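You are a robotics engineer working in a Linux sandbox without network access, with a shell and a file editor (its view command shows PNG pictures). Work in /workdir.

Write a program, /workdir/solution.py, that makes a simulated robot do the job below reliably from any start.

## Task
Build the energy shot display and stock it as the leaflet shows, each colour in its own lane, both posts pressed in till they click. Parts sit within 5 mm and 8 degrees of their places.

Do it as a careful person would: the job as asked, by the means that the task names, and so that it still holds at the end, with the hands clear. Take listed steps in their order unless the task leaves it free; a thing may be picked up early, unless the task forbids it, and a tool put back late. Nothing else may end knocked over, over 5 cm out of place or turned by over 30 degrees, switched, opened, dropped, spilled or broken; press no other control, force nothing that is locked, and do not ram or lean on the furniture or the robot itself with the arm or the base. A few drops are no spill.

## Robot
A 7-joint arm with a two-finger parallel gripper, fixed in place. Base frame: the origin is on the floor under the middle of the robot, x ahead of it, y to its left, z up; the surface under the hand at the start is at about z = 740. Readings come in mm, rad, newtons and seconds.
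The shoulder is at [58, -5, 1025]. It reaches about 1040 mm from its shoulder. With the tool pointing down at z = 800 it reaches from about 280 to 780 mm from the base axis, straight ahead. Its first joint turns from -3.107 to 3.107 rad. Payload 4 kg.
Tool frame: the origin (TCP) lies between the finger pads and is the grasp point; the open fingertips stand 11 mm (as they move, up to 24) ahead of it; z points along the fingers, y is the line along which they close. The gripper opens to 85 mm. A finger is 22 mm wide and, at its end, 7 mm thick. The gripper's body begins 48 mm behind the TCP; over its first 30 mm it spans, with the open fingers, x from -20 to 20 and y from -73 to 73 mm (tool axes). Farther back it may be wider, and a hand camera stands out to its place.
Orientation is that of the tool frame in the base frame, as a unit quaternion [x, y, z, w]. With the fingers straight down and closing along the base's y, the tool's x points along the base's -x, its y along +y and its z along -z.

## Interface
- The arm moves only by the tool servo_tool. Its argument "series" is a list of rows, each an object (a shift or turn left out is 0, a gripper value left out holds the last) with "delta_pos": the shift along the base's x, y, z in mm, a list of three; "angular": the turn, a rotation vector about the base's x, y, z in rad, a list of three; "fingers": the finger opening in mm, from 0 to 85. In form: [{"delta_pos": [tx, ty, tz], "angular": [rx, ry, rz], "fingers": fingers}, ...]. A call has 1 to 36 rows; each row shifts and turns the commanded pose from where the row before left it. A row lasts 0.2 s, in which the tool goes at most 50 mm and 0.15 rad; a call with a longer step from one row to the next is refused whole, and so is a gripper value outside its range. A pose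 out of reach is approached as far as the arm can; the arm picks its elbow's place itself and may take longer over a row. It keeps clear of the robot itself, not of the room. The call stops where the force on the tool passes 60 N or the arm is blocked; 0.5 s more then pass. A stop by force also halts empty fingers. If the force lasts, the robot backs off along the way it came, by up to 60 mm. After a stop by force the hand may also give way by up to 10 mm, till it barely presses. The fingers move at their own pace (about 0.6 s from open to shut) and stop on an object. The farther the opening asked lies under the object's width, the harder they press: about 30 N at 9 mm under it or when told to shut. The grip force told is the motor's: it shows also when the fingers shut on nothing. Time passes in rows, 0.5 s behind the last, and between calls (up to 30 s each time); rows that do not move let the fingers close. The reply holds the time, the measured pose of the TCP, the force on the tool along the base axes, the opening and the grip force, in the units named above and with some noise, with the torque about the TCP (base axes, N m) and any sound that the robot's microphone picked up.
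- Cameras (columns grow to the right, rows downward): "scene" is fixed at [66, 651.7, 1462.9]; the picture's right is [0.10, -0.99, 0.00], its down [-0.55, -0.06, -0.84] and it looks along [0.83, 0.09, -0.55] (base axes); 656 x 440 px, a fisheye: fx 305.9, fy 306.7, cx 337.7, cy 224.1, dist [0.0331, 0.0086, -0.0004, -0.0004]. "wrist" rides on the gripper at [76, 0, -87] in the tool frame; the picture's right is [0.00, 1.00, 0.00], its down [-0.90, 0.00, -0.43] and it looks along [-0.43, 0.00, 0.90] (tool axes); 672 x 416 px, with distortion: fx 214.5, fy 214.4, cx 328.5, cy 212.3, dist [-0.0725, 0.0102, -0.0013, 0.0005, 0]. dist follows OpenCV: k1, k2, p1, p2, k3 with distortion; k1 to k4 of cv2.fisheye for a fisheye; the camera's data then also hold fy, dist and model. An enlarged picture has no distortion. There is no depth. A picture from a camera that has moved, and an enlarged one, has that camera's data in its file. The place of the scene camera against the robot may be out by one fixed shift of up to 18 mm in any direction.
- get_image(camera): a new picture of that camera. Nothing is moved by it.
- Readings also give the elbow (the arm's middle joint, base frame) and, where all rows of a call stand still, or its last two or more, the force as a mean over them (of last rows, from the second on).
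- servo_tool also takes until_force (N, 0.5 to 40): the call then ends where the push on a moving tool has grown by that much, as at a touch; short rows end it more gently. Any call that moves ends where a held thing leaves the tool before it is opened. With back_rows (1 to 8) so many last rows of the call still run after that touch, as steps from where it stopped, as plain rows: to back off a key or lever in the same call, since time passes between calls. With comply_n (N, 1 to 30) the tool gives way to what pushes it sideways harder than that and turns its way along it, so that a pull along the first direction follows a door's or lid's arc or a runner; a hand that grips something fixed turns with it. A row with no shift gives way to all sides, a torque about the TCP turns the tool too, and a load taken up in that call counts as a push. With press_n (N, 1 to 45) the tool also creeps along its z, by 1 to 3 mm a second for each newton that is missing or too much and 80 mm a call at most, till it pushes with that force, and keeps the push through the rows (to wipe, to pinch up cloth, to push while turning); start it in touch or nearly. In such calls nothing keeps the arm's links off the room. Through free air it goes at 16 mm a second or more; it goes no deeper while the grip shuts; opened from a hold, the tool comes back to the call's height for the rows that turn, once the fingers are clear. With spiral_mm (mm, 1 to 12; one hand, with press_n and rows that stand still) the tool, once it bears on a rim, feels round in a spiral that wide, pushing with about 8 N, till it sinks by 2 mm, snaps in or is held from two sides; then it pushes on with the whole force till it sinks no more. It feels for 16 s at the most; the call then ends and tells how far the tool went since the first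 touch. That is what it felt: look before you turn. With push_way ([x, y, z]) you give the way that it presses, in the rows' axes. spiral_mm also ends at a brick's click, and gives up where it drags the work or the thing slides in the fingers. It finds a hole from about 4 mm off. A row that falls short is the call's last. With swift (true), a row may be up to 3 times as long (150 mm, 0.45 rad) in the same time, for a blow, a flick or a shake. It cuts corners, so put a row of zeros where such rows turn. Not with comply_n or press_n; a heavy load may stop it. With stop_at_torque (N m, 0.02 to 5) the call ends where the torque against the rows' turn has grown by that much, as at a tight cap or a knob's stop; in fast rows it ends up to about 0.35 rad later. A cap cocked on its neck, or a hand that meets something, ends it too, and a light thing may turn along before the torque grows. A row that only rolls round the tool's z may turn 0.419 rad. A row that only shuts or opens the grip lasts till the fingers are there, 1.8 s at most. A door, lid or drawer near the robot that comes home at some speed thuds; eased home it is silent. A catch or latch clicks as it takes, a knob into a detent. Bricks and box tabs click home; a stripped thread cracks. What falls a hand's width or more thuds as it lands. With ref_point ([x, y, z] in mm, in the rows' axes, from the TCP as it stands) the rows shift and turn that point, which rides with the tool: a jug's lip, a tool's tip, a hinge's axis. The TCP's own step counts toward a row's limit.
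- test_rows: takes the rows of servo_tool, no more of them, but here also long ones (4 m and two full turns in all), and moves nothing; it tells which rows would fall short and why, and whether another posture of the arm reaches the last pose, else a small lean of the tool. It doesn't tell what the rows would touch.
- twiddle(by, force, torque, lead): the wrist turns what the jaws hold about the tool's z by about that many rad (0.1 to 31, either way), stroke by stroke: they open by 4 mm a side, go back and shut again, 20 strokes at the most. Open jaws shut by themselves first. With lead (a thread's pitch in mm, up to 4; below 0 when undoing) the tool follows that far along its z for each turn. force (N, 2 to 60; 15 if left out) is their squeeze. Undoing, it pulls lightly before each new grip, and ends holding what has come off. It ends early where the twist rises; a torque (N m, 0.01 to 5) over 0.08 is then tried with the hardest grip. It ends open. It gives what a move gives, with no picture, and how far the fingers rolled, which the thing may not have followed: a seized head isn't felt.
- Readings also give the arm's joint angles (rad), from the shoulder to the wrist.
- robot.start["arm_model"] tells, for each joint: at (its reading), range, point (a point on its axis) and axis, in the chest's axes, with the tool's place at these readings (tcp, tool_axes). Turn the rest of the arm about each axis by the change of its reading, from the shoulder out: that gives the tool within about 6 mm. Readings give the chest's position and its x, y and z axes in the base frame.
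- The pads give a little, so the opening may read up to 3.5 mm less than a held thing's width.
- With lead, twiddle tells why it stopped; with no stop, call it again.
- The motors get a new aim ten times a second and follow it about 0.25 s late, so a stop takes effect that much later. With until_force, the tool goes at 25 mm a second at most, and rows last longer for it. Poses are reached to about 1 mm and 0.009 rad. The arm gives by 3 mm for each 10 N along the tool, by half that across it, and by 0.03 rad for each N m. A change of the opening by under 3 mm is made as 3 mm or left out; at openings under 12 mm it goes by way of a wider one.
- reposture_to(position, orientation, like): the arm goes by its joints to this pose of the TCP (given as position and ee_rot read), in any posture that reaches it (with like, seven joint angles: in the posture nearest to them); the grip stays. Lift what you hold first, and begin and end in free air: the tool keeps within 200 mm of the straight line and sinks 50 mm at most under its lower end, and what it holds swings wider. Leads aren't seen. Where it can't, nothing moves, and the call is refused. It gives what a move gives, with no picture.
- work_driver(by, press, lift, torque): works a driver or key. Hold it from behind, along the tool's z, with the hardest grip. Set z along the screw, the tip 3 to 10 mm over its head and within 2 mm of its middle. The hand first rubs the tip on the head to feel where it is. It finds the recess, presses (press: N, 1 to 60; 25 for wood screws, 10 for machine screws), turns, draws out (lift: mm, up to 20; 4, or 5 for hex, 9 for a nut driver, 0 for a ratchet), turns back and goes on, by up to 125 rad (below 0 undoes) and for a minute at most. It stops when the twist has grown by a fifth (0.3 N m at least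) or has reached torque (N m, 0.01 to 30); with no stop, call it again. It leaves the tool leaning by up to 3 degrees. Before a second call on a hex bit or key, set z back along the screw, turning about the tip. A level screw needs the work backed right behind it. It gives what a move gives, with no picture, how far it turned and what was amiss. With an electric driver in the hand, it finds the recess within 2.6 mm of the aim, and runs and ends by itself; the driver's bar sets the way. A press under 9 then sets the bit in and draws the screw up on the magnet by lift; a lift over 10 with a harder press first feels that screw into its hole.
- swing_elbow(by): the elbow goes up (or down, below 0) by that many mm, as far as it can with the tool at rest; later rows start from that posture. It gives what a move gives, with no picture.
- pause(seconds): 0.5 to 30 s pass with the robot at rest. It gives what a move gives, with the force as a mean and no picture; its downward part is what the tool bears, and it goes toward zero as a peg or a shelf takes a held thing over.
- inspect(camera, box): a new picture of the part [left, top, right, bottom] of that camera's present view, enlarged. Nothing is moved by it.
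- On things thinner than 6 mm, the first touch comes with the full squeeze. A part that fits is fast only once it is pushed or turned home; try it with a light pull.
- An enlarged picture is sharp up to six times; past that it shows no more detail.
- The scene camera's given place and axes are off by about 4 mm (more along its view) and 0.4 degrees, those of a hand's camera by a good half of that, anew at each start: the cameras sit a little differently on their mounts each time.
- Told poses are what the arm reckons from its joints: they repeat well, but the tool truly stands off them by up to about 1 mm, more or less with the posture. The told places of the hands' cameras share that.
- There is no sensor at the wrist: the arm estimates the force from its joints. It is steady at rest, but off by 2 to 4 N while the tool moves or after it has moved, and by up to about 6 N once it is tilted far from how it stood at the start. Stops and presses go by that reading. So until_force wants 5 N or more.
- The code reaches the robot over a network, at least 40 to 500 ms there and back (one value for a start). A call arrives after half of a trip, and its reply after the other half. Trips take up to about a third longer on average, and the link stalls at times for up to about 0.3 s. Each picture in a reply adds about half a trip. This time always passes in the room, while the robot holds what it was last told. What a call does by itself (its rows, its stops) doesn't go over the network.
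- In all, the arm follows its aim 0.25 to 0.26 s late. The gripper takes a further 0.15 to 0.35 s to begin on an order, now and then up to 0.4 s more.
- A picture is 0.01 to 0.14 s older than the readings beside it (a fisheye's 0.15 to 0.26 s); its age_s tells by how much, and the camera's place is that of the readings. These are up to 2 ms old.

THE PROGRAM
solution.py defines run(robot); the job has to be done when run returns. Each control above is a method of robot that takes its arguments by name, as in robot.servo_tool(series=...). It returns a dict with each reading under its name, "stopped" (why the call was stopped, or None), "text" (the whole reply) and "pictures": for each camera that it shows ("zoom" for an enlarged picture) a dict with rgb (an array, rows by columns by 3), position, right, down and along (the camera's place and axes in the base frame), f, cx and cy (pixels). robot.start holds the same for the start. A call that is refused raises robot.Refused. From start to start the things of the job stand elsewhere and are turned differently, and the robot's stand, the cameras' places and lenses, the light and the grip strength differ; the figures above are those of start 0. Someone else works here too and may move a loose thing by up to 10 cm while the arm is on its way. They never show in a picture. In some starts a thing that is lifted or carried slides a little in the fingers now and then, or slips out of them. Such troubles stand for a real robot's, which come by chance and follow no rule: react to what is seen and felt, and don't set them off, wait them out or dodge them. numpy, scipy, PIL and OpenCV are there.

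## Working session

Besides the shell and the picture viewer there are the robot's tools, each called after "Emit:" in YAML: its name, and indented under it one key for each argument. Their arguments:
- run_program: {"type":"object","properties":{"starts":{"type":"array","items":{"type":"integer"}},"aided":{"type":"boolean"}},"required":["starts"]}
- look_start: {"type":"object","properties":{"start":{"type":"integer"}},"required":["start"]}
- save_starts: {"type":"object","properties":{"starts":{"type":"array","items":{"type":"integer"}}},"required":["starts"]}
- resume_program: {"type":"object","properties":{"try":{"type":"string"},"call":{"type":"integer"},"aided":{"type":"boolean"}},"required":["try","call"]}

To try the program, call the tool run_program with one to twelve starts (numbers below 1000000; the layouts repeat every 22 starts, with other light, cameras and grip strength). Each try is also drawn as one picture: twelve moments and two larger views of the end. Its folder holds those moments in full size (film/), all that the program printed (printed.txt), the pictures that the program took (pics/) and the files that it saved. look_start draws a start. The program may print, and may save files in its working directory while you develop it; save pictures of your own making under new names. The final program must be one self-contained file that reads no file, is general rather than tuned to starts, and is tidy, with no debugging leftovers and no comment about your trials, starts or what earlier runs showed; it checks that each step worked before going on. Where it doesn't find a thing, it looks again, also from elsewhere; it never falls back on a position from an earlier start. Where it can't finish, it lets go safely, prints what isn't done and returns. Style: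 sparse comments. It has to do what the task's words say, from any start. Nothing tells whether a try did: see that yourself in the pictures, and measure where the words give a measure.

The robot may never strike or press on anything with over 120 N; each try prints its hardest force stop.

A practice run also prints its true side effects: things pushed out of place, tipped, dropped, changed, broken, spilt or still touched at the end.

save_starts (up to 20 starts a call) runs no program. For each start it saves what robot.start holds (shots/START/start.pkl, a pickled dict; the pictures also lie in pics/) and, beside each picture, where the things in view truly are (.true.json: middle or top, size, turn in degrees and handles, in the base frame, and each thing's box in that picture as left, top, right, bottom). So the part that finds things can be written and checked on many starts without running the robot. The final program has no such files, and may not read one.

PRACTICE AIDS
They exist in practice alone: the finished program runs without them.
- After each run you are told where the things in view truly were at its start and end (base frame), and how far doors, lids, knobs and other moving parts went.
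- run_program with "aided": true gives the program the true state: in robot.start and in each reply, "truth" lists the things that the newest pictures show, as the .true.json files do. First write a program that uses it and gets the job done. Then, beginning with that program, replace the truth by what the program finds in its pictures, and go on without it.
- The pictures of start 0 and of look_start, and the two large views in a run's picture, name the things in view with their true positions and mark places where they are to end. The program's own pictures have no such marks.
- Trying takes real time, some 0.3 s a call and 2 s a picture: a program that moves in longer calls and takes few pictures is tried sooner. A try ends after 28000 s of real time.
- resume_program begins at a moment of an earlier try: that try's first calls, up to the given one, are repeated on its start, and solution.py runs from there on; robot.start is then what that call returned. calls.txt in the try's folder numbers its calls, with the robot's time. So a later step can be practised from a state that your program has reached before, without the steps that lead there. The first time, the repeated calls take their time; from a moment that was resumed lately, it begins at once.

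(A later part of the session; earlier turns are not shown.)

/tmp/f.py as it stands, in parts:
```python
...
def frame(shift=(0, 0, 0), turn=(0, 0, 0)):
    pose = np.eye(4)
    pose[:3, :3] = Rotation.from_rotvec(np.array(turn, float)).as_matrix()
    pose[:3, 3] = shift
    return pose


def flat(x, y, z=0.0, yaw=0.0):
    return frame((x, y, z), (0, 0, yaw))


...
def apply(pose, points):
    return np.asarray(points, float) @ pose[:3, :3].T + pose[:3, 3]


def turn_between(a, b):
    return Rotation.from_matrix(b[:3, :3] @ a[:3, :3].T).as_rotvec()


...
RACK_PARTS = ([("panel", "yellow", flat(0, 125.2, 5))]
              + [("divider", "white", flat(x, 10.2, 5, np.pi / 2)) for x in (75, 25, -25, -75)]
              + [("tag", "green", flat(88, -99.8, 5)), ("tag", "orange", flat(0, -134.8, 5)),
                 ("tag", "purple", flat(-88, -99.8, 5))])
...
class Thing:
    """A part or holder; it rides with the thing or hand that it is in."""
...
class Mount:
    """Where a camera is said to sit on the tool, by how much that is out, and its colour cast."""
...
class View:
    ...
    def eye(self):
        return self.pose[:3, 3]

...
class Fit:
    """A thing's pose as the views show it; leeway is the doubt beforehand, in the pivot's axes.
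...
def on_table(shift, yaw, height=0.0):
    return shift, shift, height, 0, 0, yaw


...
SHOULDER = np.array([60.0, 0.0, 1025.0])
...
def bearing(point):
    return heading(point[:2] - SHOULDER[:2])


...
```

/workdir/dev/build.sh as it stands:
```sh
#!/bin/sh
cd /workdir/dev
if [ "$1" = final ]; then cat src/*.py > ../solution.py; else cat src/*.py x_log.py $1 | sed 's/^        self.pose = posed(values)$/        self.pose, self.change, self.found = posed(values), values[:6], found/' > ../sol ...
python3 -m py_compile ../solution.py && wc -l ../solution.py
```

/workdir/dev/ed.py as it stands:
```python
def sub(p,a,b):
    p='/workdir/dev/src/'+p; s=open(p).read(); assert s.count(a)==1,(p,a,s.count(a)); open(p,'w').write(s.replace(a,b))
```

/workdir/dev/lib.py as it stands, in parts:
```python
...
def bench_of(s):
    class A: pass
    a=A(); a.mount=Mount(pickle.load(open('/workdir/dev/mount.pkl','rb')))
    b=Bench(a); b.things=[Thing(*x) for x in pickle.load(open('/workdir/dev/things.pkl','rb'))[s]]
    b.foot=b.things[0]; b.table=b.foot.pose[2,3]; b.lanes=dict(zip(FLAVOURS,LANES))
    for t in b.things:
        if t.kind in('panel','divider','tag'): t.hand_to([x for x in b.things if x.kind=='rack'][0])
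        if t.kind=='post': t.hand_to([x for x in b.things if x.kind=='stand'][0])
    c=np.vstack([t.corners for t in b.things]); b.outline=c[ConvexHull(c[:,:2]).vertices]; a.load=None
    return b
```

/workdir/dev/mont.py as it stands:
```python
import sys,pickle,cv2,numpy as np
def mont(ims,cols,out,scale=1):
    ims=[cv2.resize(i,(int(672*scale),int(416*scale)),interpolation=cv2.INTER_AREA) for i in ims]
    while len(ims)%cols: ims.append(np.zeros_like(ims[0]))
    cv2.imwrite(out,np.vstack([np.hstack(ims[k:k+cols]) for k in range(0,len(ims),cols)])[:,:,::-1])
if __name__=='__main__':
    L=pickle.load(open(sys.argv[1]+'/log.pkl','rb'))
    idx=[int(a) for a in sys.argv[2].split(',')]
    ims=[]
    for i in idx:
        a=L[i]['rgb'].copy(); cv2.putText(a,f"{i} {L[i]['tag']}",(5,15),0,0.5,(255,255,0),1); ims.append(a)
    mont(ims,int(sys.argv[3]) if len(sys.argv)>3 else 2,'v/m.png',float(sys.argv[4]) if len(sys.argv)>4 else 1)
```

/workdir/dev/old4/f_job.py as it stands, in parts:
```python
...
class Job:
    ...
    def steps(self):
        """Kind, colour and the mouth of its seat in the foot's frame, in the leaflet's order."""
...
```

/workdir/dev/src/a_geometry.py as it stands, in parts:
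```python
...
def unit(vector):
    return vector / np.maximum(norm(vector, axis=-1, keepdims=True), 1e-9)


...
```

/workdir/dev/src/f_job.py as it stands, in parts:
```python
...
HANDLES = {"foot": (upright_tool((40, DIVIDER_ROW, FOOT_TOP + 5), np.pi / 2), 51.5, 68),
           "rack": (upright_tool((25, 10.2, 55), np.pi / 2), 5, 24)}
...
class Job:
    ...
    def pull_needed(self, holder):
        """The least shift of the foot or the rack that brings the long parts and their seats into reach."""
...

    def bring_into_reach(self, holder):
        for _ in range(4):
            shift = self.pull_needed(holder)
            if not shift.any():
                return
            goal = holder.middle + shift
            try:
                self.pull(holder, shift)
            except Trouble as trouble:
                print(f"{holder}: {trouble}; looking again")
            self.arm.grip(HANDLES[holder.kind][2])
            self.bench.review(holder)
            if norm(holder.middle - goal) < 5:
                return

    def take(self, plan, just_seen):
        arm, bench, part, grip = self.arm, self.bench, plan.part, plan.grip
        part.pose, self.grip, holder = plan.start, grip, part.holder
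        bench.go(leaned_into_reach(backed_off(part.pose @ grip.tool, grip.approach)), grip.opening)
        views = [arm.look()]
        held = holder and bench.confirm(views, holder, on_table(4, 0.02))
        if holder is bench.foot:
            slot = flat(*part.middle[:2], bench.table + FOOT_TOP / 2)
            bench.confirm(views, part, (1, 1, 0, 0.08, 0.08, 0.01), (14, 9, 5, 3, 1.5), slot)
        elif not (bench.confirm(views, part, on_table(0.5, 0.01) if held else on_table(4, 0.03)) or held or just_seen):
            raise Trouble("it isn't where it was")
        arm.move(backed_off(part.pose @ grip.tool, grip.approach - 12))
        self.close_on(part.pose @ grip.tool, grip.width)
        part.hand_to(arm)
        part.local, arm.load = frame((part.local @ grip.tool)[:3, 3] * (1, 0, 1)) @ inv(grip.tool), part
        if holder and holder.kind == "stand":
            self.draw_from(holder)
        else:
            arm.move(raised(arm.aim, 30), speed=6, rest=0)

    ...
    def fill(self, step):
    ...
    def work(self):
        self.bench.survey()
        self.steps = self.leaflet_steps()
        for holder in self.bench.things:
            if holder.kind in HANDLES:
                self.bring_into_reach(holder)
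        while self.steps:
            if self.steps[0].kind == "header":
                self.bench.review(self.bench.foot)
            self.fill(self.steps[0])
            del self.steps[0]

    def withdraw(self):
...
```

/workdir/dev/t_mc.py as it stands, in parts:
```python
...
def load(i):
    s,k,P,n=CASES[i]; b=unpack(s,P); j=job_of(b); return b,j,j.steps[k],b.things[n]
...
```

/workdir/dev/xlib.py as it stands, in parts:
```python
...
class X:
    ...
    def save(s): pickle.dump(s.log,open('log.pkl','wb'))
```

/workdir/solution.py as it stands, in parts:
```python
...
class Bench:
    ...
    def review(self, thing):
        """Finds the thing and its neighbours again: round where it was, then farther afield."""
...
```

```bash
cd /workdir/dev && cat > t_rackshift.py <<'E'
from lib import *
from PIL import Image
def pic(f):
    d=json.load(open(f)); d['rgb']=np.array(Image.open(f.replace('.json','.png')).convert('RGB')); return d
def go(run,mid,yaw,table):
    fs=sorted(glob.glob(f'/workdir/runs/{run}/pics/*_wrist.json'))
    m=Mount(pickle.load(open('mount.pkl','rb')))
    home=flat(*mid,table,np.radians(yaw))
    rack=Thing('rack','wood',home)
    parts=[Thing(*c,rack) for c in RACK_PARTS]
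    for f in fs:
        n=int(os.path.basename(f)[:3])
        if not (40<n<100 or 330<n<390): continue
        v=View(pic(f),m,24)
        if norm(v.eye[:2]-home[:2,3])>220: continue
        others=parts if n<100 else []
        fits=[Fit([v],rack,others,on_table(8,0.06),(10,6,3,1.5),frame(apply(flat(0,0,0,bearing(home[:3,3])+a),(-l,0,0)))@home) for l in (0,22,42,80) for a in (0,-.6,.6)]
        b=max(fits,key=lambda x:x.support)
        d=apply(b.pose,rack.shape.middle)-apply(home,rack.shape.middle)
        print(run,n,'support %.2f'%b.support,'shift',d[:2],'%.1f'%norm(d),'turn %.1f'%np.degrees(turn_between(home,b.pose)[2]))
go('034_start21',(40,717.8),-32,750)
go('034_start87',(40,717.8),-32,750)
go('034_start96',(81.2,694.5),-38,748)
E
timeout 500 python3 t_rackshift.py
```

```text
034_start21 51 support 0.76 shift [-5.73 -9.65] 11.2 turn 0.6
034_start21 62 support 0.73 shift [ -4.96 -49.16] 49.4 turn 0.2
034_start21 66 support 0.60 shift [ -3.3  -49.53] 49.6 turn 0.2
034_start21 70 support 0.70 shift [ -3.88 -49.12] 49.3 turn 0.3
034_start21 75 support 0.59 shift [ -2.36 -48.45] 48.5 turn 0.3
034_start21 358 support 0.71 shift [ -4.4  -49.66] 49.9 turn 0.3
034_start21 376 support 0.62 shift [ -3.96 -49.91] 50.1 turn 0.3
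034_start87 53 support 0.32 shift [ -5.48 -10.7 ] 12.0 turn 0.1
034_start87 62 support 0.47 shift [ -7.07 -47.18] 47.7 turn -0.1
034_start87 66 support 0.57 shift [ -3.9  -48.36] 48.5 turn -0.1
034_start87 69 support 0.64 shift [ -5.82 -44.77] 45.1 turn -0.4
034_start87 74 support 0.57 shift [ -4.1  -47.06] 47.2 turn -0.5
034_start87 358 support 0.35 shift [ -4.52 -48.58] 48.8 turn -0.3
034_start87 376 support 0.44 shift [ -5.82 -48.4 ] 48.7 turn -0.4
034_start96 53 support 0.87 shift [ -6.41 -10.4 ] 12.2 turn -0.4
034_start96 89 support 0.51 shift [-3.2  -7.71] 8.3 turn -0.5
```

```bash
cd /workdir/dev && mkdir -p old9 && cp src/*.py old9/ && python3 - <<'E'
from ed import sub
sub('f_job.py','''    def bring_into_reach(self, holder):
        for _ in range(4):
            shift = self.pull_needed(holder)
''','''    def slide(self, holder, needed):
        for _ in range(4):
            shift = needed(holder)
''')
sub('f_job.py','''    def take(self, plan, just_seen):
''','''    def push_back(self, rack, pulled):
        """A rack that was pulled far for the panel's sake mustn't stay there."""
        if norm(pulled) > 46:
            goal = rack.middle - pulled + 35 * unit(pulled)
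            self.slide(rack, lambda holder: (goal - holder.middle) * (1, 1, 0))

    def take(self, plan, just_seen):
''')
sub('f_job.py','''        for holder in self.bench.things:
            if holder.kind in HANDLES:
                self.bring_into_reach(holder)
        while self.steps:
            if self.steps[0].kind == "header":
                self.bench.review(self.bench.foot)
            self.fill(self.steps[0])
            del self.steps[0]
''','''        foot, rack = (thing for thing in self.bench.things if thing.kind in HANDLES)
        self.slide(foot, self.pull_needed)
        home = rack.middle
        self.slide(rack, self.pull_needed)
        pulled = rack.middle - home
        while self.steps:
            if self.steps[0].kind == "header":
                self.bench.review(foot)
            self.fill(self.steps[0])
            if self.steps.pop(0).kind == "panel":
                self.push_back(rack, pulled)
''')
E
grep -n "bring_into_reach" *.py src/*.py; cat x_log.py | head -80; grep -n "def middle" -A3 src/a_geometry.py
```

```text
import pickle as _pk, traceback as _tb, time as _tm
np.set_printoptions(precision=2, suppress=True, linewidth=200)
_LOG = []


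class _Rec:
    def __init__(self, robot):
        self._r, self.start, self.Refused = robot, robot.start, robot.Refused
        self._keep('start', {}, robot.start)

    def _keep(self, name, kw, r):
        q = dict(r)
        q['pictures'] = {k: dict(p, rgb=None) for k, p in r.get('pictures', {}).items()}
        _LOG.append((name, kw, q))
        if name not in ('start', 'get_image', 'inspect'):
            extra = {k: v for k, v in r.items() if k not in ('stopped', 'text', 'clock', 'position', 'ee_rot', 'force', 'moment', 'finger_gap', 'finger_force', 'joint angles', 'elbow', 'chest position', 'chest axes', 'pictures', 'truth', 'mean force', 'stops so far') and not k.lstrip().startswith(("joints allow", "stopped in", "the tool went"))}
            print('      c%d %.0fs' % (len(_LOG) - 1, r['clock']), name[:5], len(kw.get('series', ())), {k: v for k, v in kw.items() if k != 'series'} or '', r.get('position'), 'F', r.get('force'), 'g', r.get('finger_gap'), r.get('finger_force'), (r['stopped'] or '').split(';')[0].replace('the force on the tool changed by as much as was asked', 'FORCE'), extra or '')

    def __getattr__(self, name):
        def call(**kw):
            r = getattr(self._r, name)(**kw)
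            self._keep(name, kw, r)
            return r
        return call


_fit_init, _run, _FITS, _LAST = Fit.__init__, run, [], []


def _fit(self, views, thing, *a, **k):
    _fit_init(self, views, thing, *a, **k)
    _LAST[:] = [self]
    if len(views) <= 3:
        _FITS.append(self if _KEEP else None)
        print('      f%d c%d' % (len(_FITS) - 1, len(_LOG) - 1), thing, 'n', self.count, 'sup %.2f' % self.support, self.change[:3], np.degrees(self.change[3:]))


Fit.__init__, _KEEP = _fit, False


def _trace(cls, name, before=None, after=None):
    old = getattr(cls, name)

    def new(self, *a, **k):
        if before:
            print(before(self, *a, **k))
        r = old(self, *a, **k)
        if after:
            print(after(self, r, *a, **k))
        return r
    setattr(cls, name, new)


_off = lambda s: s.offset[:3, 3].round(1)
_trace(Job, 'fill', lambda s, st: '## c%d %s %s' % (len(_LOG), st.colour, st.kind))
_trace(Job, 'set_down', lambda s, g: '   SETDOWN c%d %s' % (len(_LOG), g[2].round(1)))
_trace(Job, 'drag_out', lambda s, p: '   DRAG c%d' % len(_LOG))
_trace(Job, 'next_moves', None, lambda s, r, *a: '' if len(r) == 1 else '   PLAN ' + ' '.join('%.0f' % p.cost for p in r))
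_trace(Seating, 'lower', None, lambda s, r, n: '   down %s' % _off(s))
_trace(Seating, 'press', None, lambda s, r: '   press %s' % r)
_trace(Seating, 'touch', lambda s: setattr(s, '_l', s.part.local) or '', lambda s, r: '   touch %.1f' % (s.part.pose - s.arm.pose @ s._l)[2, 3])
_trace(Bench, 'review', lambda s, t: '   REVIEW c%d %s' % (len(_LOG), t), lambda s, r, t: '   at %s %s' % (t.middle.round(), t.pose[2, :3]))
_trace(Bench, 'confirm', None, lambda s, r, v, t, *a, **k: '   %s %.2f%s' % (t.kind[:2], _LAST[0].support, '' if norm(_LAST[0].change[:3]) < 1.2 else ' d%.1f' % norm(_LAST[0].change[:3])))
_fallen, _CASES = find_fallen, []


def find_fallen(views, thing, middle, half, others, ground):
    fits = _fallen(views, thing, middle, half, others, ground)
    print('   FALLEN%d' % len(_CASES), thing, ' '.join('%.2f/%.2f' % (f.score, f.support) for f in fits[:3]))
    m = views[0].mount
    _CASES.append(dict(calls=[(v.call, v.gap) for v in views], mount=(m.told, m.error, m.cast), thing=(thing.kind, thing.colour, thing.pose), middle=middle,
                       others=[(t.kind, t.colour, t.pose) for t in others if t is not thing], found=fits[0].pose))
    return fits


_look = Arm.look


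273:    def middle(self):
274-        return apply(self.pose, self.shape.middle)
275-
276-    @property
```

```bash
cd /workdir/dev && python3 - <<'E'
from ed import sub
sub('f_job.py','''            if norm(holder.middle - goal) < 5:
                return
''','''            if norm(holder.middle - goal) < 5:
                return
        print(f"{holder}: it couldn't be slid all the way")
''')
E
cat > x_far.py <<'E'


_needed, _once = Job.pull_needed, []


def _far(self, holder):
    shift = _needed(self, holder)
    if holder.kind == "rack" and not _once:
        _once.append(1)
        return 75 * unit(shift if shift.any() else (SHOULDER - holder.middle) * (1, 1, 0))
    return shift


Job.pull_needed = _far
_steps = Job.leaflet_steps
Job.leaflet_steps = lambda self: _steps(self)[:5]
E
./build.sh x_far.py
```

```text
1894 ../solution.py
```

Emit:
run_program:
  starts: [21,8]
  aided: true

```text
start 21: the program ran to its end; ended at 409 s after 175 calls; force stops 0; side effects: none; picture: runs/035_start21/film.png
truly, at the start (base frame, mm): display foot middle [268.0, 524.0, 764.0], turned 51.0 degrees; lane divider middle [-24.0, 757.0, 783.0], turned 58.0 degrees; lane divider middle [19.0, 731.0, 783.0], turned 58.0 degrees; lane divider middle [61.0, 705.0, 783.0], turned 58.0 degrees; lane divider middle [104.0, 678.0, 783.0], turned 58.0 degrees; yellow panel middle [100.0, 816.0, 796.0], turned -32.0 degrees; header sign middle [197.0, 338.0, 775.0], turned -45.0 degrees; orange price tag middle [-36.0, 594.0, 780.0], turned -32.0 degrees; orange shot bottle middle [368.0, 196.0, 797.0], turned -37.0 degrees; orange shot bottle middle [612.0, 263.0, 797.0], turned -116.0 degrees; orange shot bottle middle [455.0, 728.0, 797.0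], turned -139.0 degrees; green price tag middle [57.0, 578.0, 780.0], turned -32.0 degrees; green shot bottle middle [417.0, 470.0, 797.0], turned -117.0 degrees; green shot bottle middle [381.0, 323.0, 797.0], turned -38.0 degrees; green shot bottle middle [683.0, 434.0, 797.0], turned -53.0 degrees; purple price tag middle [-92.0, 670.0, 780.0], turned -32.0 degrees
truly, at the end (base frame, mm): display foot middle [268.0, 524.0, 764.0], turned 51.0 degrees; lane divider middle [347.0, 614.0, 784.0], turned 141.0 degrees; lane divider middle [296.0, 552.0, 784.0], turned 140.0 degrees; lane divider middle [245.0, 490.0, 784.0], turned 141.0 degrees; lane divider middle [194.0, 429.0, 784.0], turned 141.0 degrees; yellow panel middle [207.0, 573.0, 797.0], turned -129.0 degrees; header sign middle [197.0, 338.0, 775.0], turned -45.0 degrees; orange price tag middle [-37.0, 556.0, 780.0], turned -32.0 degrees; orange shot bottle middle [368.0, 196.0, 797.0], turned -37.0 degrees; orange shot bottle middle [612.0, 263.0, 797.0], turned -116.0 degrees; orange shot bottle middle [455.0, 728.0, 797.0], turned -139.0 degrees; green price tag middle [56.0, 539.0, 780.0], turned -32.0 degrees; green shot bottle middle [417.0, 470.0, 797.0], turned -117.0 degrees; green shot bottle middle [381.0, 323.0, 797.0], turned -38.0 degrees; green shot bottle middle [683.0, 434.0, 797.0], turned -53.0 degrees; purple price tag middle [-94.0, 631.0, 780.0], turned -31.0 degrees
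                                                                                                                                                                                                                                                                                                                                                                                                                                                                                                                                                                                                                                                                                                                                                                                                                                                                                                                                                                                                                                                                                                                                                                                                                                                                                                                                                                                                                                                                                                                                                                                                                                                                                                                                                                                                                                                                                                                                                                                                                                                                                                                                                                                                                                                                                                                                                                                                                                                                                                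                                                                                                  .

start 8: the program ran to its end; ended at 418 s after 171 calls; force stops 0; side effects: none; picture: runs/035_start8/film.png
truly, at the start (base frame, mm): display foot middle [347.0, 443.0, 762.0], turned -40.0 degrees; lane divider middle [22.0, 741.0, 781.0], turned 52.0 degrees; lane divider middle [62.0, 710.0, 781.0], turned 52.0 degrees; lane divider middle [101.0, 679.0, 781.0], turned 52.0 degrees; lane divider middle [140.0, 648.0, 781.0], turned 52.0 degrees; yellow panel middle [152.0, 784.0, 794.0], turned -38.0 degrees; header sign middle [186.0, 351.0, 773.0], turned -54.0 degrees; orange price tag middle [-9.0, 580.0, 778.0], turned -38.0 degrees; orange shot bottle middle [568.0, 373.0, 795.0], turned 116.0 degrees; orange shot bottle middle [580.0, 272.0, 795.0], turned -21.0 degrees; orange shot bottle middle [590.0, 591.0, 795.0], turned -23.0 degrees; green price tag middle [82.0, 553.0, 778.0], turned -38.0 degrees; green shot bottle middle [428.0, 173.0, 795.0], turned -79.0 degrees; green shot bottle middle [579.0, 175.0, 795.0], turned 166.0 degrees; green shot bottle middle [726.0, 365.0, 795.0], turned -178.0 degrees; purple price tag middle [-56.0, 662.0, 778.0], turned -38.0 degrees
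truly, at the end (base frame, mm): display foot middle [347.0, 443.0, 762.0], turned -40.0 degrees; lane divider middle [438.0, 363.0, 782.0], turned 50.0 degrees; lane divider middle [376.0, 414.0, 782.0], turned 50.0 degrees; lane divider middle [314.0, 466.0, 782.0], turned 51.0 degrees; lane divider middle [252.0, 517.0, 782.0], turned 50.0 degrees; yellow panel middle [396.0, 503.0, 795.0], turned 141.0 degrees; header sign middle [188.0, 348.0, 773.0], turned -54.0 degrees; orange price tag middle [-13.0, 540.0, 778.0], turned -38.0 degrees; orange shot bottle middle [568.0, 373.0, 795.0], turned 116.0 degrees; orange shot bottle middle [580.0, 272.0, 795.0], turned -21.0 degrees; orange shot bottle middle [590.0, 591.0, 795.0], turned -23.0 degrees; green price tag middle [78.0, 513.0, 778.0], turned -38.0 degrees; green shot bottle middle [428.0, 173.0, 795.0], turned -79.0 degrees; green shot bottle middle [579.0, 175.0, 795.0], turned 166.0 degrees; green shot bottle middle [726.0, 365.0, 795.0], turned -178.0 degrees; purple price tag middle [-60.0, 622.0, 778.0], turned -38.0 degrees
                                                                                                                                                                                                                                                                                                                                                                                                                                                                                                                                                                                                                                                                                                                                                                                                                                                                                                                                                                                                                                                                                                                                                                                                                                                                                                                                      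                                                                                                                                                                                                                                                                                                                                                                                                                                                                                                                                                                                                                                                                                                                                                                                                                                                                                                                                                                                                                                                                                                                                                                                                                                                            .
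```

```bash
cd /workdir/dev && ./build.sh final && cat src/*.py > /tmp/f.py; python3 t_lint.py; grep -n "pickle\|open(\|truth" ../solution.py
```

```text
1778 ../solution.py
unused names ['__init__', '__str__', '_']
unused attrs []
undefined []
```

Emit:
run_program:
  starts: [102,103,104,105,106,107,108,109,110,111]

```text
start 102: the program ran to its end; ended at 958 s after 422 calls; force stops 0; side effects: none; picture: runs/036_start102/film.png
truly, at the start (base frame, mm): display foot middle [386.0, 433.0, 747.0], turned 30.0 degrees; lane divider middle [51.0, 696.0, 766.0], turned 59.0 degrees; lane divider middle [94.0, 670.0, 766.0], turned 59.0 degrees; lane divider middle [136.0, 644.0, 766.0], turned 59.0 degrees; lane divider middle [179.0, 618.0, 766.0], turned 59.0 degrees; yellow panel middle [175.0, 755.0, 779.0], turned -31.0 degrees; header sign middle [176.0, 297.0, 758.0], turned -40.0 degrees; orange price tag middle [40.0, 533.0, 763.0], turned -31.0 degrees; orange shot bottle middle [651.0, 416.0, 780.0], turned -172.0 degrees; orange shot bottle middle [615.0, 37.0, 780.0], turned -18.0 degrees; orange shot bottle middle [710.0, 71.0, 780.0], turned 135.0 degrees; green price tag middle [133.0, 517.0, 763.0], turned -31.0 degrees; green shot bottle middle [572.0, 300.0, 780.0], turned -1.0 degrees; green shot bottle middle [706.0, 364.0, 780.0], turned 23.0 degrees; green shot bottle middle [352.0, 192.0, 780.0], turned 95.0 degrees; purple price tag middle [-17.0, 609.0, 763.0], turned -31.0 degrees
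truly, at the end (base frame, mm): display foot middle [386.0, 433.0, 747.0], turned 30.0 degrees; lane divider middle [491.0, 490.0, 767.0], turned 120.0 degrees; lane divider middle [422.0, 450.0, 767.0], turned 120.0 degrees; lane divider middle [353.0, 410.0, 767.0], turned 120.0 degrees; lane divider middle [284.0, 370.0, 767.0], turned 120.0 degrees; yellow panel middle [347.0, 501.0, 780.0], turned -150.0 degrees; header sign middle [342.0, 509.0, 900.0], turned -150.0 degrees; orange price tag middle [362.0, 315.0, 764.0], turned -150.0 degrees; orange shot bottle middle [341.0, 350.0, 786.0], turned -82.0 degrees; orange shot bottle middle [318.0, 390.0, 786.0], turned 12.0 degrees; orange shot bottle middle [296.0, 430.0, 786.0], turned 151.0 degrees; green price tag middle [431.0, 355.0, 764.0], turned -150.0 degrees; green shot bottle middle [364.0, 469.0, 786.0], turned 59.0 degrees; green shot bottle middle [411.0, 390.0, 786.0], turned 144.0 degrees; green shot bottle middle [388.0, 430.0, 786.0], turned 95.0 degrees; purple price tag middle [500.0, 395.0, 764.0], turned -150.0 degrees
The display is built and stocked.

start 103: the program ran to its end; ended at 867 s after 402 calls; force stops 0; side effects: none; picture: runs/036_start103/film.png
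truly, at the start (base frame, mm): display foot middle [504.0, 26.0, 750.0], turned -2.0 degrees; lane divider middle [466.0, 386.0, 769.0], turned 1.0 degrees; lane divider middle [468.0, 336.0, 769.0], turned 1.0 degrees; lane divider middle [469.0, 286.0, 769.0], turned 1.0 degrees; lane divider middle [470.0, 236.0, 769.0], turned 1.0 degrees; yellow panel middle [583.0, 313.0, 782.0], turned -89.0 degrees; header sign middle [319.0, -24.0, 761.0], turned -88.0 degrees; orange price tag middle [323.0, 308.0, 766.0], turned -89.0 degrees; orange shot bottle middle [353.0, -454.0, 783.0], turned 111.0 degrees; orange shot bottle middle [435.0, -146.0, 783.0], turned 158.0 degrees; orange shot bottle middle [581.0, -217.0, 783.0], turned -84.0 degrees; green price tag middle [360.0, 220.0, 766.0], turned -89.0 degrees; green shot bottle middle [302.0, -369.0, 783.0], turned -65.0 degrees; green shot bottle middle [408.0, -335.0, 783.0], turned -120.0 degrees; green shot bottle middle [743.0, -370.0, 783.0], turned -92.0 degrees; purple price tag middle [356.0, 396.0, 766.0], turned -89.0 degrees
truly, at the end (base frame, mm): display foot middle [504.0, 26.0, 750.0], turned -2.0 degrees; lane divider middle [624.0, 18.0, 770.0], turned 88.0 degrees; lane divider middle [544.0, 21.0, 770.0], turned 88.0 degrees; lane divider middle [464.0, 23.0, 770.0], turned 88.0 degrees; lane divider middle [384.0, 26.0, 770.0], turned 88.0 degrees; yellow panel middle [506.0, 104.0, 783.0], turned 178.0 degrees; header sign middle [507.0, 113.0, 903.0], turned -2.0 degrees; orange price tag middle [421.0, -62.0, 767.0], turned 178.0 degrees; orange shot bottle middle [425.0, 70.0, 789.0], turned -163.0 degrees; orange shot bottle middle [424.0, 25.0, 789.0], turned 171.0 degrees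; orange shot bottle middle [423.0, -21.0, 789.0], turned -116.0 degrees; green price tag middle [501.0, -64.0, 767.0], turned 178.0 degrees; green shot bottle middle [504.0, 22.0, 789.0], turned -7.0 degrees; green shot bottle middle [505.0, 68.0, 789.0], turned -139.0 degrees; green shot bottle middle [502.0, -25.0, 789.0], turned -4.0 degrees; purple price tag middle [581.0, -67.0, 767.0], turned 178.0 degrees
The display is built and stocked.

start 104: the program ran to its end; ended at 1331 s after 548 calls; force stops 0; side effects: none; picture: runs/036_start104/film.png
truly, at the start (base frame, mm): display foot middle [440.0, 533.0, 746.0], turned 40.0 degrees; lane divider middle [46.0, 777.0, 765.0], turned 48.0 degrees; lane divider middle [83.0, 744.0, 765.0], turned 48.0 degrees; lane divider middle [121.0, 711.0, 765.0], turned 48.0 degrees; lane divider middle [158.0, 677.0, 765.0], turned 48.0 degrees; yellow panel middle [179.0, 813.0, 778.0], turned -42.0 degrees; header sign middle [203.0, 372.0, 757.0], turned -58.0 degrees; orange price tag middle [6.0, 619.0, 762.0], turned -42.0 degrees; orange shot bottle middle [462.0, 139.0, 779.0], turned 172.0 degrees; orange shot bottle middle [369.0, 275.0, 779.0], turned 57.0 degrees; orange shot bottle middle [602.0, 43.0, 779.0], turned 3.0 degrees; green price tag middle [95.0, 587.0, 762.0], turned -42.0 degrees; green shot bottle middle [751.0, 445.0, 779.0], turned 8.0 degrees; green shot bottle middle [442.0, 266.0, 779.0], turned -62.0 degrees; green shot bottle middle [543.0, 416.0, 779.0], turned 162.0 degrees; purple price tag middle [-37.0, 704.0, 762.0], turned -42.0 degrees
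truly, at the end (base frame, mm): display foot middle [418.0, 500.0, 746.0], turned 40.0 degrees; lane divider middle [513.0, 573.0, 766.0], turned 130.0 degrees; lane divider middle [452.0, 522.0, 766.0], turned 130.0 degrees; lane divider middle [390.0, 471.0, 766.0], turned 130.0 degrees; lane divider middle [328.0, 420.0, 766.0], turned 130.0 degrees; yellow panel middle [367.0, 561.0, 779.0], turned -140.0 degrees; header sign middle [362.0, 567.0, 898.0], turned -140.0 degrees; orange price tag middle [415.0, 379.0, 763.0], turned -140.0 degrees; orange shot bottle middle [329.0, 480.0, 785.0], turned -118.0 degrees; orange shot bottle middle [359.0, 446.0, 785.0], turned 66.0 degrees; orange shot bottle middle [388.0, 410.0, 785.0], turned 41.0 degrees; green price tag middle [476.0, 431.0, 763.0], turned -140.0 degrees; green shot bottle middle [449.0, 461.0, 785.0], turned 93.0 degrees; green shot bottle middle [420.0, 497.0, 785.0], turned -53.0 degrees; green shot bottle middle [391.0, 532.0, 785.0], turned 96.0 degrees; purple price tag middle [538.0, 482.0, 763.0], turned -140.0 degrees
grey post: the hand met something; looking again
The display is built and stocked.

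start 105: the program ran to its end; ended at 1102 s after 452 calls; force stops 0; side effects: none; picture: runs/036_start105/film.png
truly, at the start (base frame, mm): display foot middle [412.0, 510.0, 763.0], turned 34.0 degrees; lane divider middle [53.0, 727.0, 782.0], turned 44.0 degrees; lane divider middle [88.0, 691.0, 782.0], turned 44.0 degrees; lane divider middle [122.0, 655.0, 782.0], turned 44.0 degrees; lane divider middle [157.0, 619.0, 782.0], turned 44.0 degrees; yellow panel middle [188.0, 753.0, 795.0], turned -46.0 degrees; header sign middle [225.0, 348.0, 774.0], turned -21.0 degrees; orange price tag middle [1.0, 573.0, 779.0], turned -46.0 degrees; orange shot bottle middle [486.0, 134.0, 796.0], turned -100.0 degrees; orange shot bottle middle [555.0, 63.0, 796.0], turned -134.0 degrees; orange shot bottle middle [471.0, 275.0, 796.0], turned -116.0 degrees; green price tag middle [87.0, 534.0, 779.0], turned -46.0 degrees; green shot bottle middle [668.0, 484.0, 796.0], turned 98.0 degrees; green shot bottle middle [543.0, 308.0, 796.0], turned -86.0 degrees; green shot bottle middle [684.0, 375.0, 796.0], turned 4.0 degrees; purple price tag middle [-35.0, 661.0, 779.0], turned -46.0 degrees
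truly, at the end (base frame, mm): display foot middle [412.0, 510.0, 763.0], turned 34.0 degrees; lane divider middle [514.0, 574.0, 783.0], turned 124.0 degrees; lane divider middle [447.0, 530.0, 783.0], turned 124.0 degrees; lane divider middle [381.0, 485.0, 783.0], turned 124.0 degrees; lane divider middle [315.0, 439.0, 783.0], turned 124.0 degrees; yellow panel middle [368.0, 575.0, 796.0], turned -146.0 degrees; header sign middle [362.0, 583.0, 915.0], turned -146.0 degrees; orange price tag middle [397.0, 391.0, 780.0], turned -146.0 degrees; orange shot bottle middle [348.0, 462.0, 802.0], turned -66.0 degrees; orange shot bottle middle [374.0, 424.0, 802.0], turned -86.0 degrees; orange shot bottle middle [322.0, 500.0, 802.0], turned -67.0 degrees; green price tag middle [463.0, 436.0, 780.0], turned -146.0 degrees; green shot bottle middle [440.0, 469.0, 802.0], turned 148.0 degrees; green shot bottle middle [415.0, 507.0, 802.0], turned -81.0 degrees; green shot bottle middle [389.0, 546.0, 802.0], turned 69.0 degrees; purple price tag middle [529.0, 481.0, 780.0], turned -146.0 degrees
The display is built and stocked.

start 106: the program ran to its end; ended at 981 s after 403 calls; force stops 0; side effects: none; picture: runs/036_start106/film.png
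truly, at the start (base frame, mm): display foot middle [518.0, -60.0, 757.0], turned -94.0 degrees; lane divider middle [520.0, 326.0, 776.0], turned 1.0 degrees; lane divider middle [520.0, 276.0, 776.0], turned 1.0 degrees; lane divider middle [521.0, 226.0, 776.0], turned 1.0 degrees; lane divider middle [522.0, 176.0, 776.0], turned 1.0 degrees; yellow panel middle [636.0, 253.0, 789.0], turned -89.0 degrees; header sign middle [309.0, -61.0, 768.0], turned -95.0 degrees; orange price tag middle [376.0, 249.0, 773.0], turned -89.0 degrees; orange shot bottle middle [517.0, -612.0, 790.0], turned 44.0 degrees; orange shot bottle middle [372.0, -268.0, 790.0], turned 167.0 degrees; orange shot bottle middle [764.0, -91.0, 790.0], turned -30.0 degrees; green price tag middle [412.0, 162.0, 773.0], turned -89.0 degrees; green shot bottle middle [281.0, -439.0, 790.0], turned -159.0 degrees; green shot bottle middle [372.0, -89.0, 790.0], turned 0.0 degrees; green shot bottle middle [659.0, -409.0, 790.0], turned 57.0 degrees; purple price tag middle [410.0, 338.0, 773.0], turned -89.0 degrees
truly, at the end (base frame, mm): display foot middle [518.0, -60.0, 757.0], turned -94.0 degrees; lane divider middle [507.0, -180.0, 777.0], turned -4.0 degrees; lane divider middle [512.0, -100.0, 777.0], turned -4.0 degrees; lane divider middle [517.0, -20.0, 777.0], turned -4.0 degrees; lane divider middle [522.0, 60.0, 777.0], turned -4.0 degrees; yellow panel middle [596.0, -66.0, 790.0], turned 86.0 degrees; header sign middle [606.0, -66.0, 909.0], turned -93.0 degrees; orange price tag middle [433.0, 25.0, 774.0], turned 86.0 degrees; orange shot bottle middle [474.0, 23.0, 796.0], turned 131.0 degrees; orange shot bottle middle [519.0, 20.0, 796.0], turned -62.0 degrees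; orange shot bottle middle [566.0, 17.0, 796.0], turned -19.0 degrees; green price tag middle [428.0, -54.0, 774.0], turned 86.0 degrees; green shot bottle middle [560.0, -64.0, 796.0], turned -132.0 degrees; green shot bottle middle [513.0, -60.0, 796.0], turned -79.0 degrees; green shot bottle middle [469.0, -57.0, 796.0], turned 143.0 degrees; purple price tag middle [423.0, -134.0, 774.0], turned 86.0 degrees
The display is built and stocked.

start 107: the program ran to its end; ended at 838 s after 412 calls; force stops 0; side effects: none; picture: runs/036_start107/film.png
truly, at the start (base frame, mm): display foot middle [283.0, 489.0, 760.0], turned -139.0 degrees; lane divider middle [79.0, 765.0, 779.0], turned 33.0 degrees; lane divider middle [106.0, 723.0, 779.0], turned 33.0 degrees; lane divider middle [134.0, 682.0, 779.0], turned 33.0 degrees; lane divider middle [161.0, 640.0, 779.0], turned 33.0 degrees; yellow panel middle [216.0, 766.0, 792.0], turned -57.0 degrees; header sign middle [123.0, 363.0, 771.0], turned -50.0 degrees; orange price tag middle [-1.0, 623.0, 776.0], turned -57.0 degrees; orange shot bottle middle [580.0, 307.0, 793.0], turned -89.0 degrees; orange shot bottle middle [518.0, 548.0, 793.0], turned -97.0 degrees; orange shot bottle middle [523.0, 52.0, 793.0], turned -131.0 degrees; green price tag middle [76.0, 569.0, 776.0], turned -57.0 degrees; green shot bottle middle [487.0, 327.0, 793.0], turned -140.0 degrees; green shot bottle middle [424.0, 209.0, 793.0], turned 116.0 degrees; green shot bottle middle [321.0, 131.0, 793.0], turned -67.0 degrees; purple price tag middle [-20.0, 716.0, 776.0], turned -57.0 degrees
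truly, at the end (base frame, mm): display foot middle [283.0, 489.0, 760.0], turned -139.0 degrees; lane divider middle [190.0, 413.0, 780.0], turned 131.0 degrees; lane divider middle [250.0, 466.0, 780.0], turned 131.0 degrees; lane divider middle [310.0, 519.0, 780.0], turned 131.0 degrees; lane divider middle [371.0, 571.0, 780.0], turned 131.0 degrees; yellow panel middle [334.0, 431.0, 793.0], turned 41.0 degrees; header sign middle [342.0, 423.0, 913.0], turned -139.0 degrees; orange price tag middle [284.0, 610.0, 777.0], turned 41.0 degrees; orange shot bottle middle [370.0, 511.0, 799.0], turned -32.0 degrees; orange shot bottle middle [311.0, 579.0, 799.0], turned -160.0 degrees; orange shot bottle middle [341.0, 544.0, 799.0], turned -90.0 degrees; green price tag middle [224.0, 557.0, 777.0], turned 41.0 degrees; green shot bottle middle [250.0, 528.0, 799.0], turned -85.0 degrees; green shot bottle middle [311.0, 458.0, 799.0], turned 143.0 degrees; green shot bottle middle [281.0, 492.0, 799.0], turned -56.0 degrees; purple price tag middle [163.0, 505.0, 777.0], turned -139.0 degrees
The display is built and stocked.

start 108: the program ran to its end; ended at 940 s after 401 calls; force stops 0; side effects: none; picture: runs/036_start108/film.png
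truly, at the start (base frame, mm): display foot middle [468.0, 154.0, 758.0], turned -98.0 degrees; lane divider middle [463.0, 544.0, 777.0], turned 4.0 degrees; lane divider middle [466.0, 494.0, 777.0], turned 4.0 degrees; lane divider middle [469.0, 444.0, 777.0], turned 4.0 degrees; lane divider middle [472.0, 394.0, 777.0], turned 4.0 degrees; yellow panel middle [582.0, 477.0, 790.0], turned -86.0 degrees; header sign middle [283.0, 157.0, 769.0], turned -95.0 degrees; orange price tag middle [323.0, 460.0, 774.0], turned -86.0 degrees; orange shot bottle middle [329.0, -99.0, 791.0], turned -66.0 degrees; orange shot bottle middle [680.0, -135.0, 791.0], turned 91.0 degrees; orange shot bottle middle [272.0, -153.0, 791.0], turned -2.0 degrees; green price tag middle [363.0, 374.0, 774.0], turned -86.0 degrees; green shot bottle middle [542.0, -119.0, 791.0], turned -107.0 degrees; green shot bottle middle [422.0, -70.0, 791.0], turned 84.0 degrees; green shot bottle middle [608.0, -153.0, 791.0], turned -132.0 degrees; purple price tag middle [352.0, 550.0, 774.0], turned -86.0 degrees
truly, at the end (base frame, mm): display foot middle [468.0, 153.0, 758.0], turned -98.0 degrees; lane divider middle [448.0, 35.0, 778.0], turned -8.0 degrees; lane divider middle [459.0, 114.0, 778.0], turned -8.0 degrees; lane divider middle [470.0, 194.0, 778.0], turned -8.0 degrees; lane divider middle [481.0, 273.0, 778.0], turned -8.0 degrees; yellow panel middle [545.0, 142.0, 791.0], turned 82.0 degrees; header sign middle [555.0, 141.0, 910.0], turned -98.0 degrees; orange price tag middle [390.0, 245.0, 775.0], turned 82.0 degrees; orange shot bottle middle [521.0, 226.0, 797.0], turned -104.0 degrees; orange shot bottle middle [429.0, 240.0, 797.0], turned 99.0 degrees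; orange shot bottle middle [476.0, 233.0, 797.0], turned 65.0 degrees; green price tag middle [378.0, 166.0, 775.0], turned 82.0 degrees; green shot bottle middle [510.0, 147.0, 797.0], turned -40.0 degrees; green shot bottle middle [464.0, 154.0, 797.0], turned 180.0 degrees; green shot bottle middle [419.0, 160.0, 797.0], turned -80.0 degrees; purple price tag middle [368.0, 87.0, 775.0], turned 82.0 degrees
The display is built and stocked.

start 109: the program ran to its end; ended at 898 s after 430 calls; force stops 0; side effects: none; picture: runs/036_start109/film.png
truly, at the start (base frame, mm): display foot middle [268.0, 524.0, 764.0], turned 51.0 degrees; lane divider middle [-24.0, 757.0, 783.0], turned 58.0 degrees; lane divider middle [19.0, 731.0, 783.0], turned 58.0 degrees; lane divider middle [61.0, 705.0, 783.0], turned 58.0 degrees; lane divider middle [104.0, 678.0, 783.0], turned 58.0 degrees; yellow panel middle [100.0, 816.0, 796.0], turned -32.0 degrees; header sign middle [197.0, 338.0, 775.0], turned -45.0 degrees; orange price tag middle [-36.0, 594.0, 780.0], turned -32.0 degrees; orange shot bottle middle [368.0, 196.0, 797.0], turned -37.0 degrees; orange shot bottle middle [612.0, 263.0, 797.0], turned -116.0 degrees; orange shot bottle middle [455.0, 728.0, 797.0], turned -139.0 degrees; green price tag middle [57.0, 578.0, 780.0], turned -32.0 degrees; green shot bottle middle [417.0, 470.0, 797.0], turned -117.0 degrees; green shot bottle middle [381.0, 323.0, 797.0], turned -38.0 degrees; green shot bottle middle [683.0, 434.0, 797.0], turned -53.0 degrees; purple price tag middle [-92.0, 670.0, 780.0], turned -32.0 degrees
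truly, at the end (base frame, mm): display foot middle [268.0, 524.0, 764.0], turned 51.0 degrees; lane divider middle [347.0, 614.0, 784.0], turned 141.0 degrees; lane divider middle [297.0, 552.0, 784.0], turned 141.0 degrees; lane divider middle [245.0, 490.0, 784.0], turned 141.0 degrees; lane divider middle [194.0, 428.0, 784.0], turned 141.0 degrees; yellow panel middle [206.0, 574.0, 797.0], turned -129.0 degrees; header sign middle [200.0, 580.0, 916.0], turned 51.0 degrees; orange price tag middle [286.0, 405.0, 781.0], turned -129.0 degrees; orange shot bottle middle [220.0, 459.0, 803.0], turned -16.0 degrees; orange shot bottle middle [184.0, 489.0, 803.0], turned -95.0 degrees; orange shot bottle middle [256.0, 431.0, 803.0], turned -73.0 degrees; green price tag middle [338.0, 467.0, 781.0], turned -130.0 degrees; green shot bottle middle [235.0, 551.0, 803.0], turned -65.0 degrees; green shot bottle middle [270.0, 521.0, 803.0], turned -32.0 degrees; green shot bottle middle [306.0, 493.0, 803.0], turned 28.0 degrees; purple price tag middle [388.0, 529.0, 781.0], turned -130.0 degrees
The display is built and stocked.

start 110: the program ran to its end; ended at 995 s after 402 calls; force stops 0; side effects: none; picture: runs/036_start110/film.png
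truly, at the start (base frame, mm): display foot middle [493.0, 165.0, 754.0], turned -91.0 degrees; lane divider middle [443.0, 554.0, 773.0], turned -6.0 degrees; lane divider middle [438.0, 504.0, 773.0], turned -6.0 degrees; lane divider middle [433.0, 455.0, 773.0], turned -6.0 degrees; lane divider middle [428.0, 405.0, 773.0], turned -6.0 degrees; yellow panel middle [550.0, 468.0, 786.0], turned -96.0 degrees; header sign middle [326.0, 149.0, 765.0], turned 98.0 degrees; orange price tag middle [291.0, 494.0, 770.0], turned -96.0 degrees; orange shot bottle middle [438.0, -329.0, 787.0], turned -22.0 degrees; orange shot bottle middle [334.0, -264.0, 787.0], turned 1.0 degrees; orange shot bottle middle [611.0, -347.0, 787.0], turned -1.0 degrees; green price tag middle [317.0, 403.0, 770.0], turned -96.0 degrees; green shot bottle middle [674.0, -100.0, 787.0], turned -159.0 degrees; green shot bottle middle [709.0, 104.0, 787.0], turned -75.0 degrees; green shot bottle middle [314.0, -201.0, 787.0], turned -2.0 degrees; purple price tag middle [335.0, 578.0, 770.0], turned -96.0 degrees
truly, at the end (base frame, mm): display foot middle [493.0, 165.0, 754.0], turned -91.0 degrees; lane divider middle [487.0, 45.0, 774.0], turned -1.0 degrees; lane divider middle [489.0, 125.0, 774.0], turned -1.0 degrees; lane divider middle [491.0, 205.0, 774.0], turned -2.0 degrees; lane divider middle [492.0, 285.0, 774.0], turned -1.0 degrees; yellow panel middle [570.0, 163.0, 787.0], turned -91.0 degrees; header sign middle [581.0, 163.0, 906.0], turned 89.0 degrees; orange price tag middle [405.0, 248.0, 771.0], turned 89.0 degrees; orange shot bottle middle [537.0, 243.0, 793.0], turned -38.0 degrees; orange shot bottle middle [492.0, 246.0, 793.0], turned 166.0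 degrees; orange shot bottle middle [446.0, 246.0, 793.0], turned 12.0 degrees; green price tag middle [404.0, 167.0, 771.0], turned 89.0 degrees; green shot bottle middle [536.0, 164.0, 793.0], turned -115.0 degrees; green shot bottle middle [444.0, 167.0, 793.0], turned -46.0 degrees; green shot bottle middle [489.0, 166.0, 793.0], turned 117.0 degrees; purple price tag middle [401.0, 87.0, 771.0], turned 89.0 degrees
The display is built and stocked.

start 111: the program ran to its end; ended at 861 s after 409 calls; force stops 0; side effects: none; picture: runs/036_start111/film.png
truly, at the start (base frame, mm): display foot middle [417.0, 511.0, 750.0], turned 120.0 degrees; lane divider middle [64.0, 755.0, 769.0], turned 39.0 degrees; lane divider middle [95.0, 716.0, 769.0], turned 39.0 degrees; lane divider middle [127.0, 677.0, 769.0], turned 39.0 degrees; lane divider middle [158.0, 638.0, 769.0], turned 39.0 degrees; yellow panel middle [200.0, 769.0, 782.0], turned -51.0 degrees; header sign middle [308.0, 366.0, 761.0], turned 133.0 degrees; orange price tag middle [-1.0, 605.0, 766.0], turned -51.0 degrees; orange shot bottle middle [432.0, 129.0, 783.0], turned -70.0 degrees; orange shot bottle middle [720.0, 136.0, 783.0], turned -126.0 degrees; orange shot bottle middle [573.0, 315.0, 783.0], turned 102.0 degrees; green price tag middle [81.0, 559.0, 766.0], turned -51.0 degrees; green shot bottle middle [557.0, 215.0, 783.0], turned -40.0 degrees; green shot bottle middle [491.0, 279.0, 783.0], turned -83.0 degrees; green shot bottle middle [592.0, 58.0, 783.0], turned 18.0 degrees; purple price tag middle [-30.0, 696.0, 766.0], turned -51.0 degrees
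truly, at the end (base frame, mm): display foot middle [417.0, 511.0, 750.0], turned 120.0 degrees; lane divider middle [360.0, 617.0, 770.0], turned 30.0 degrees; lane divider middle [401.0, 548.0, 770.0], turned 30.0 degrees; lane divider middle [441.0, 479.0, 770.0], turned 30.0 degrees; lane divider middle [481.0, 410.0, 770.0], turned 30.0 degrees; yellow panel middle [350.0, 472.0, 783.0], turned 120.0 degrees; header sign middle [342.0, 467.0, 902.0], turned 121.0 degrees; orange price tag middle [536.0, 488.0, 767.0], turned -60.0 degrees; orange shot bottle middle [460.0, 444.0, 789.0], turned 35.0 degrees; orange shot bottle middle [502.0, 467.0, 789.0], turned -96.0 degrees; orange shot bottle middle [422.0, 421.0, 789.0], turned 57.0 degrees; green price tag middle [495.0, 557.0, 767.0], turned -60.0 degrees; green shot bottle middle [460.0, 537.0, 789.0], turned 66.0 degrees; green shot bottle middle [421.0, 513.0, 789.0], turned 37.0 degrees; green shot bottle middle [381.0, 490.0, 789.0], turned -11.0 degrees; purple price tag middle [455.0, 626.0, 767.0], turned -60.0 degrees
The display is built and stocked.
```

```bash
cd /workdir && python3 -c "
from PIL import Image, ImageDraw
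import glob
starts=list(range(102,112))
for name,group in (('a',starts[:5]),('b',starts[5:])):
    M=Image.new('RGB',(1024,320*5))
    for i,s in enumerate(group):
        fs=sorted(glob.glob(f'runs/036_start{s}/film/*.png'))
        for j,f in enumerate((fs[0],fs[-1])):
            im=Image.open(f).convert('RGB').resize((512,320),Image.LANCZOS); ImageDraw.Draw(im).text((30,5),str(s),fill='yellow')
            M.paste(im,(512*j,320*i))
    M.save(f'v/end_{name}.png')
print('ok')"; sed -n '385,548p' runs/036_start104/calls.txt | grep -v "s servo_tool$" | cut -c1-160 | tr '\n' ';'; grep -il "leant" runs/036_*/printed.txt runs/036_*/calls.txt
```

```text
ok
389 943.5 s get_image;396 960.7 s get_image;399 966.4 s inspect;405 983.2 s get_image;410 996.7 s get_image;413 1003.5 s get_image;416 1009.1 s inspect;424 1029.7 s get_image;429 1043.2 s get_image;432 1050.2 s get_image;435 1056.4 s inspect;440 1065.5 s get_image;443 1072.9 s get_image;446 1079.7 s get_image;449 1086.6 s get_image;456 1105.1 s inspect;462 1122.3 s get_image;465 1129.2 s get_image;468 1137.7 s swing_elbow;469 1138.0 s get_image;472 1149.7 s inspect;475 1156.3 s inspect;478 1162.9 s inspect;481 1172.7 s get_image;490 1194.7 s swing_elbow;491 1195.0 s inspect;500 1216.5 s get_image;507 1232.4 s get_image;510 1238.1 s inspect;519 1263.1 s get_image;522 1269.9 s get_image;525 1278.7 s swing_elbow;526 1279.1 s get_image;529 1288.3 s get_image;536 1303.4 s get_image;543 1317.5 s get_image;
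```

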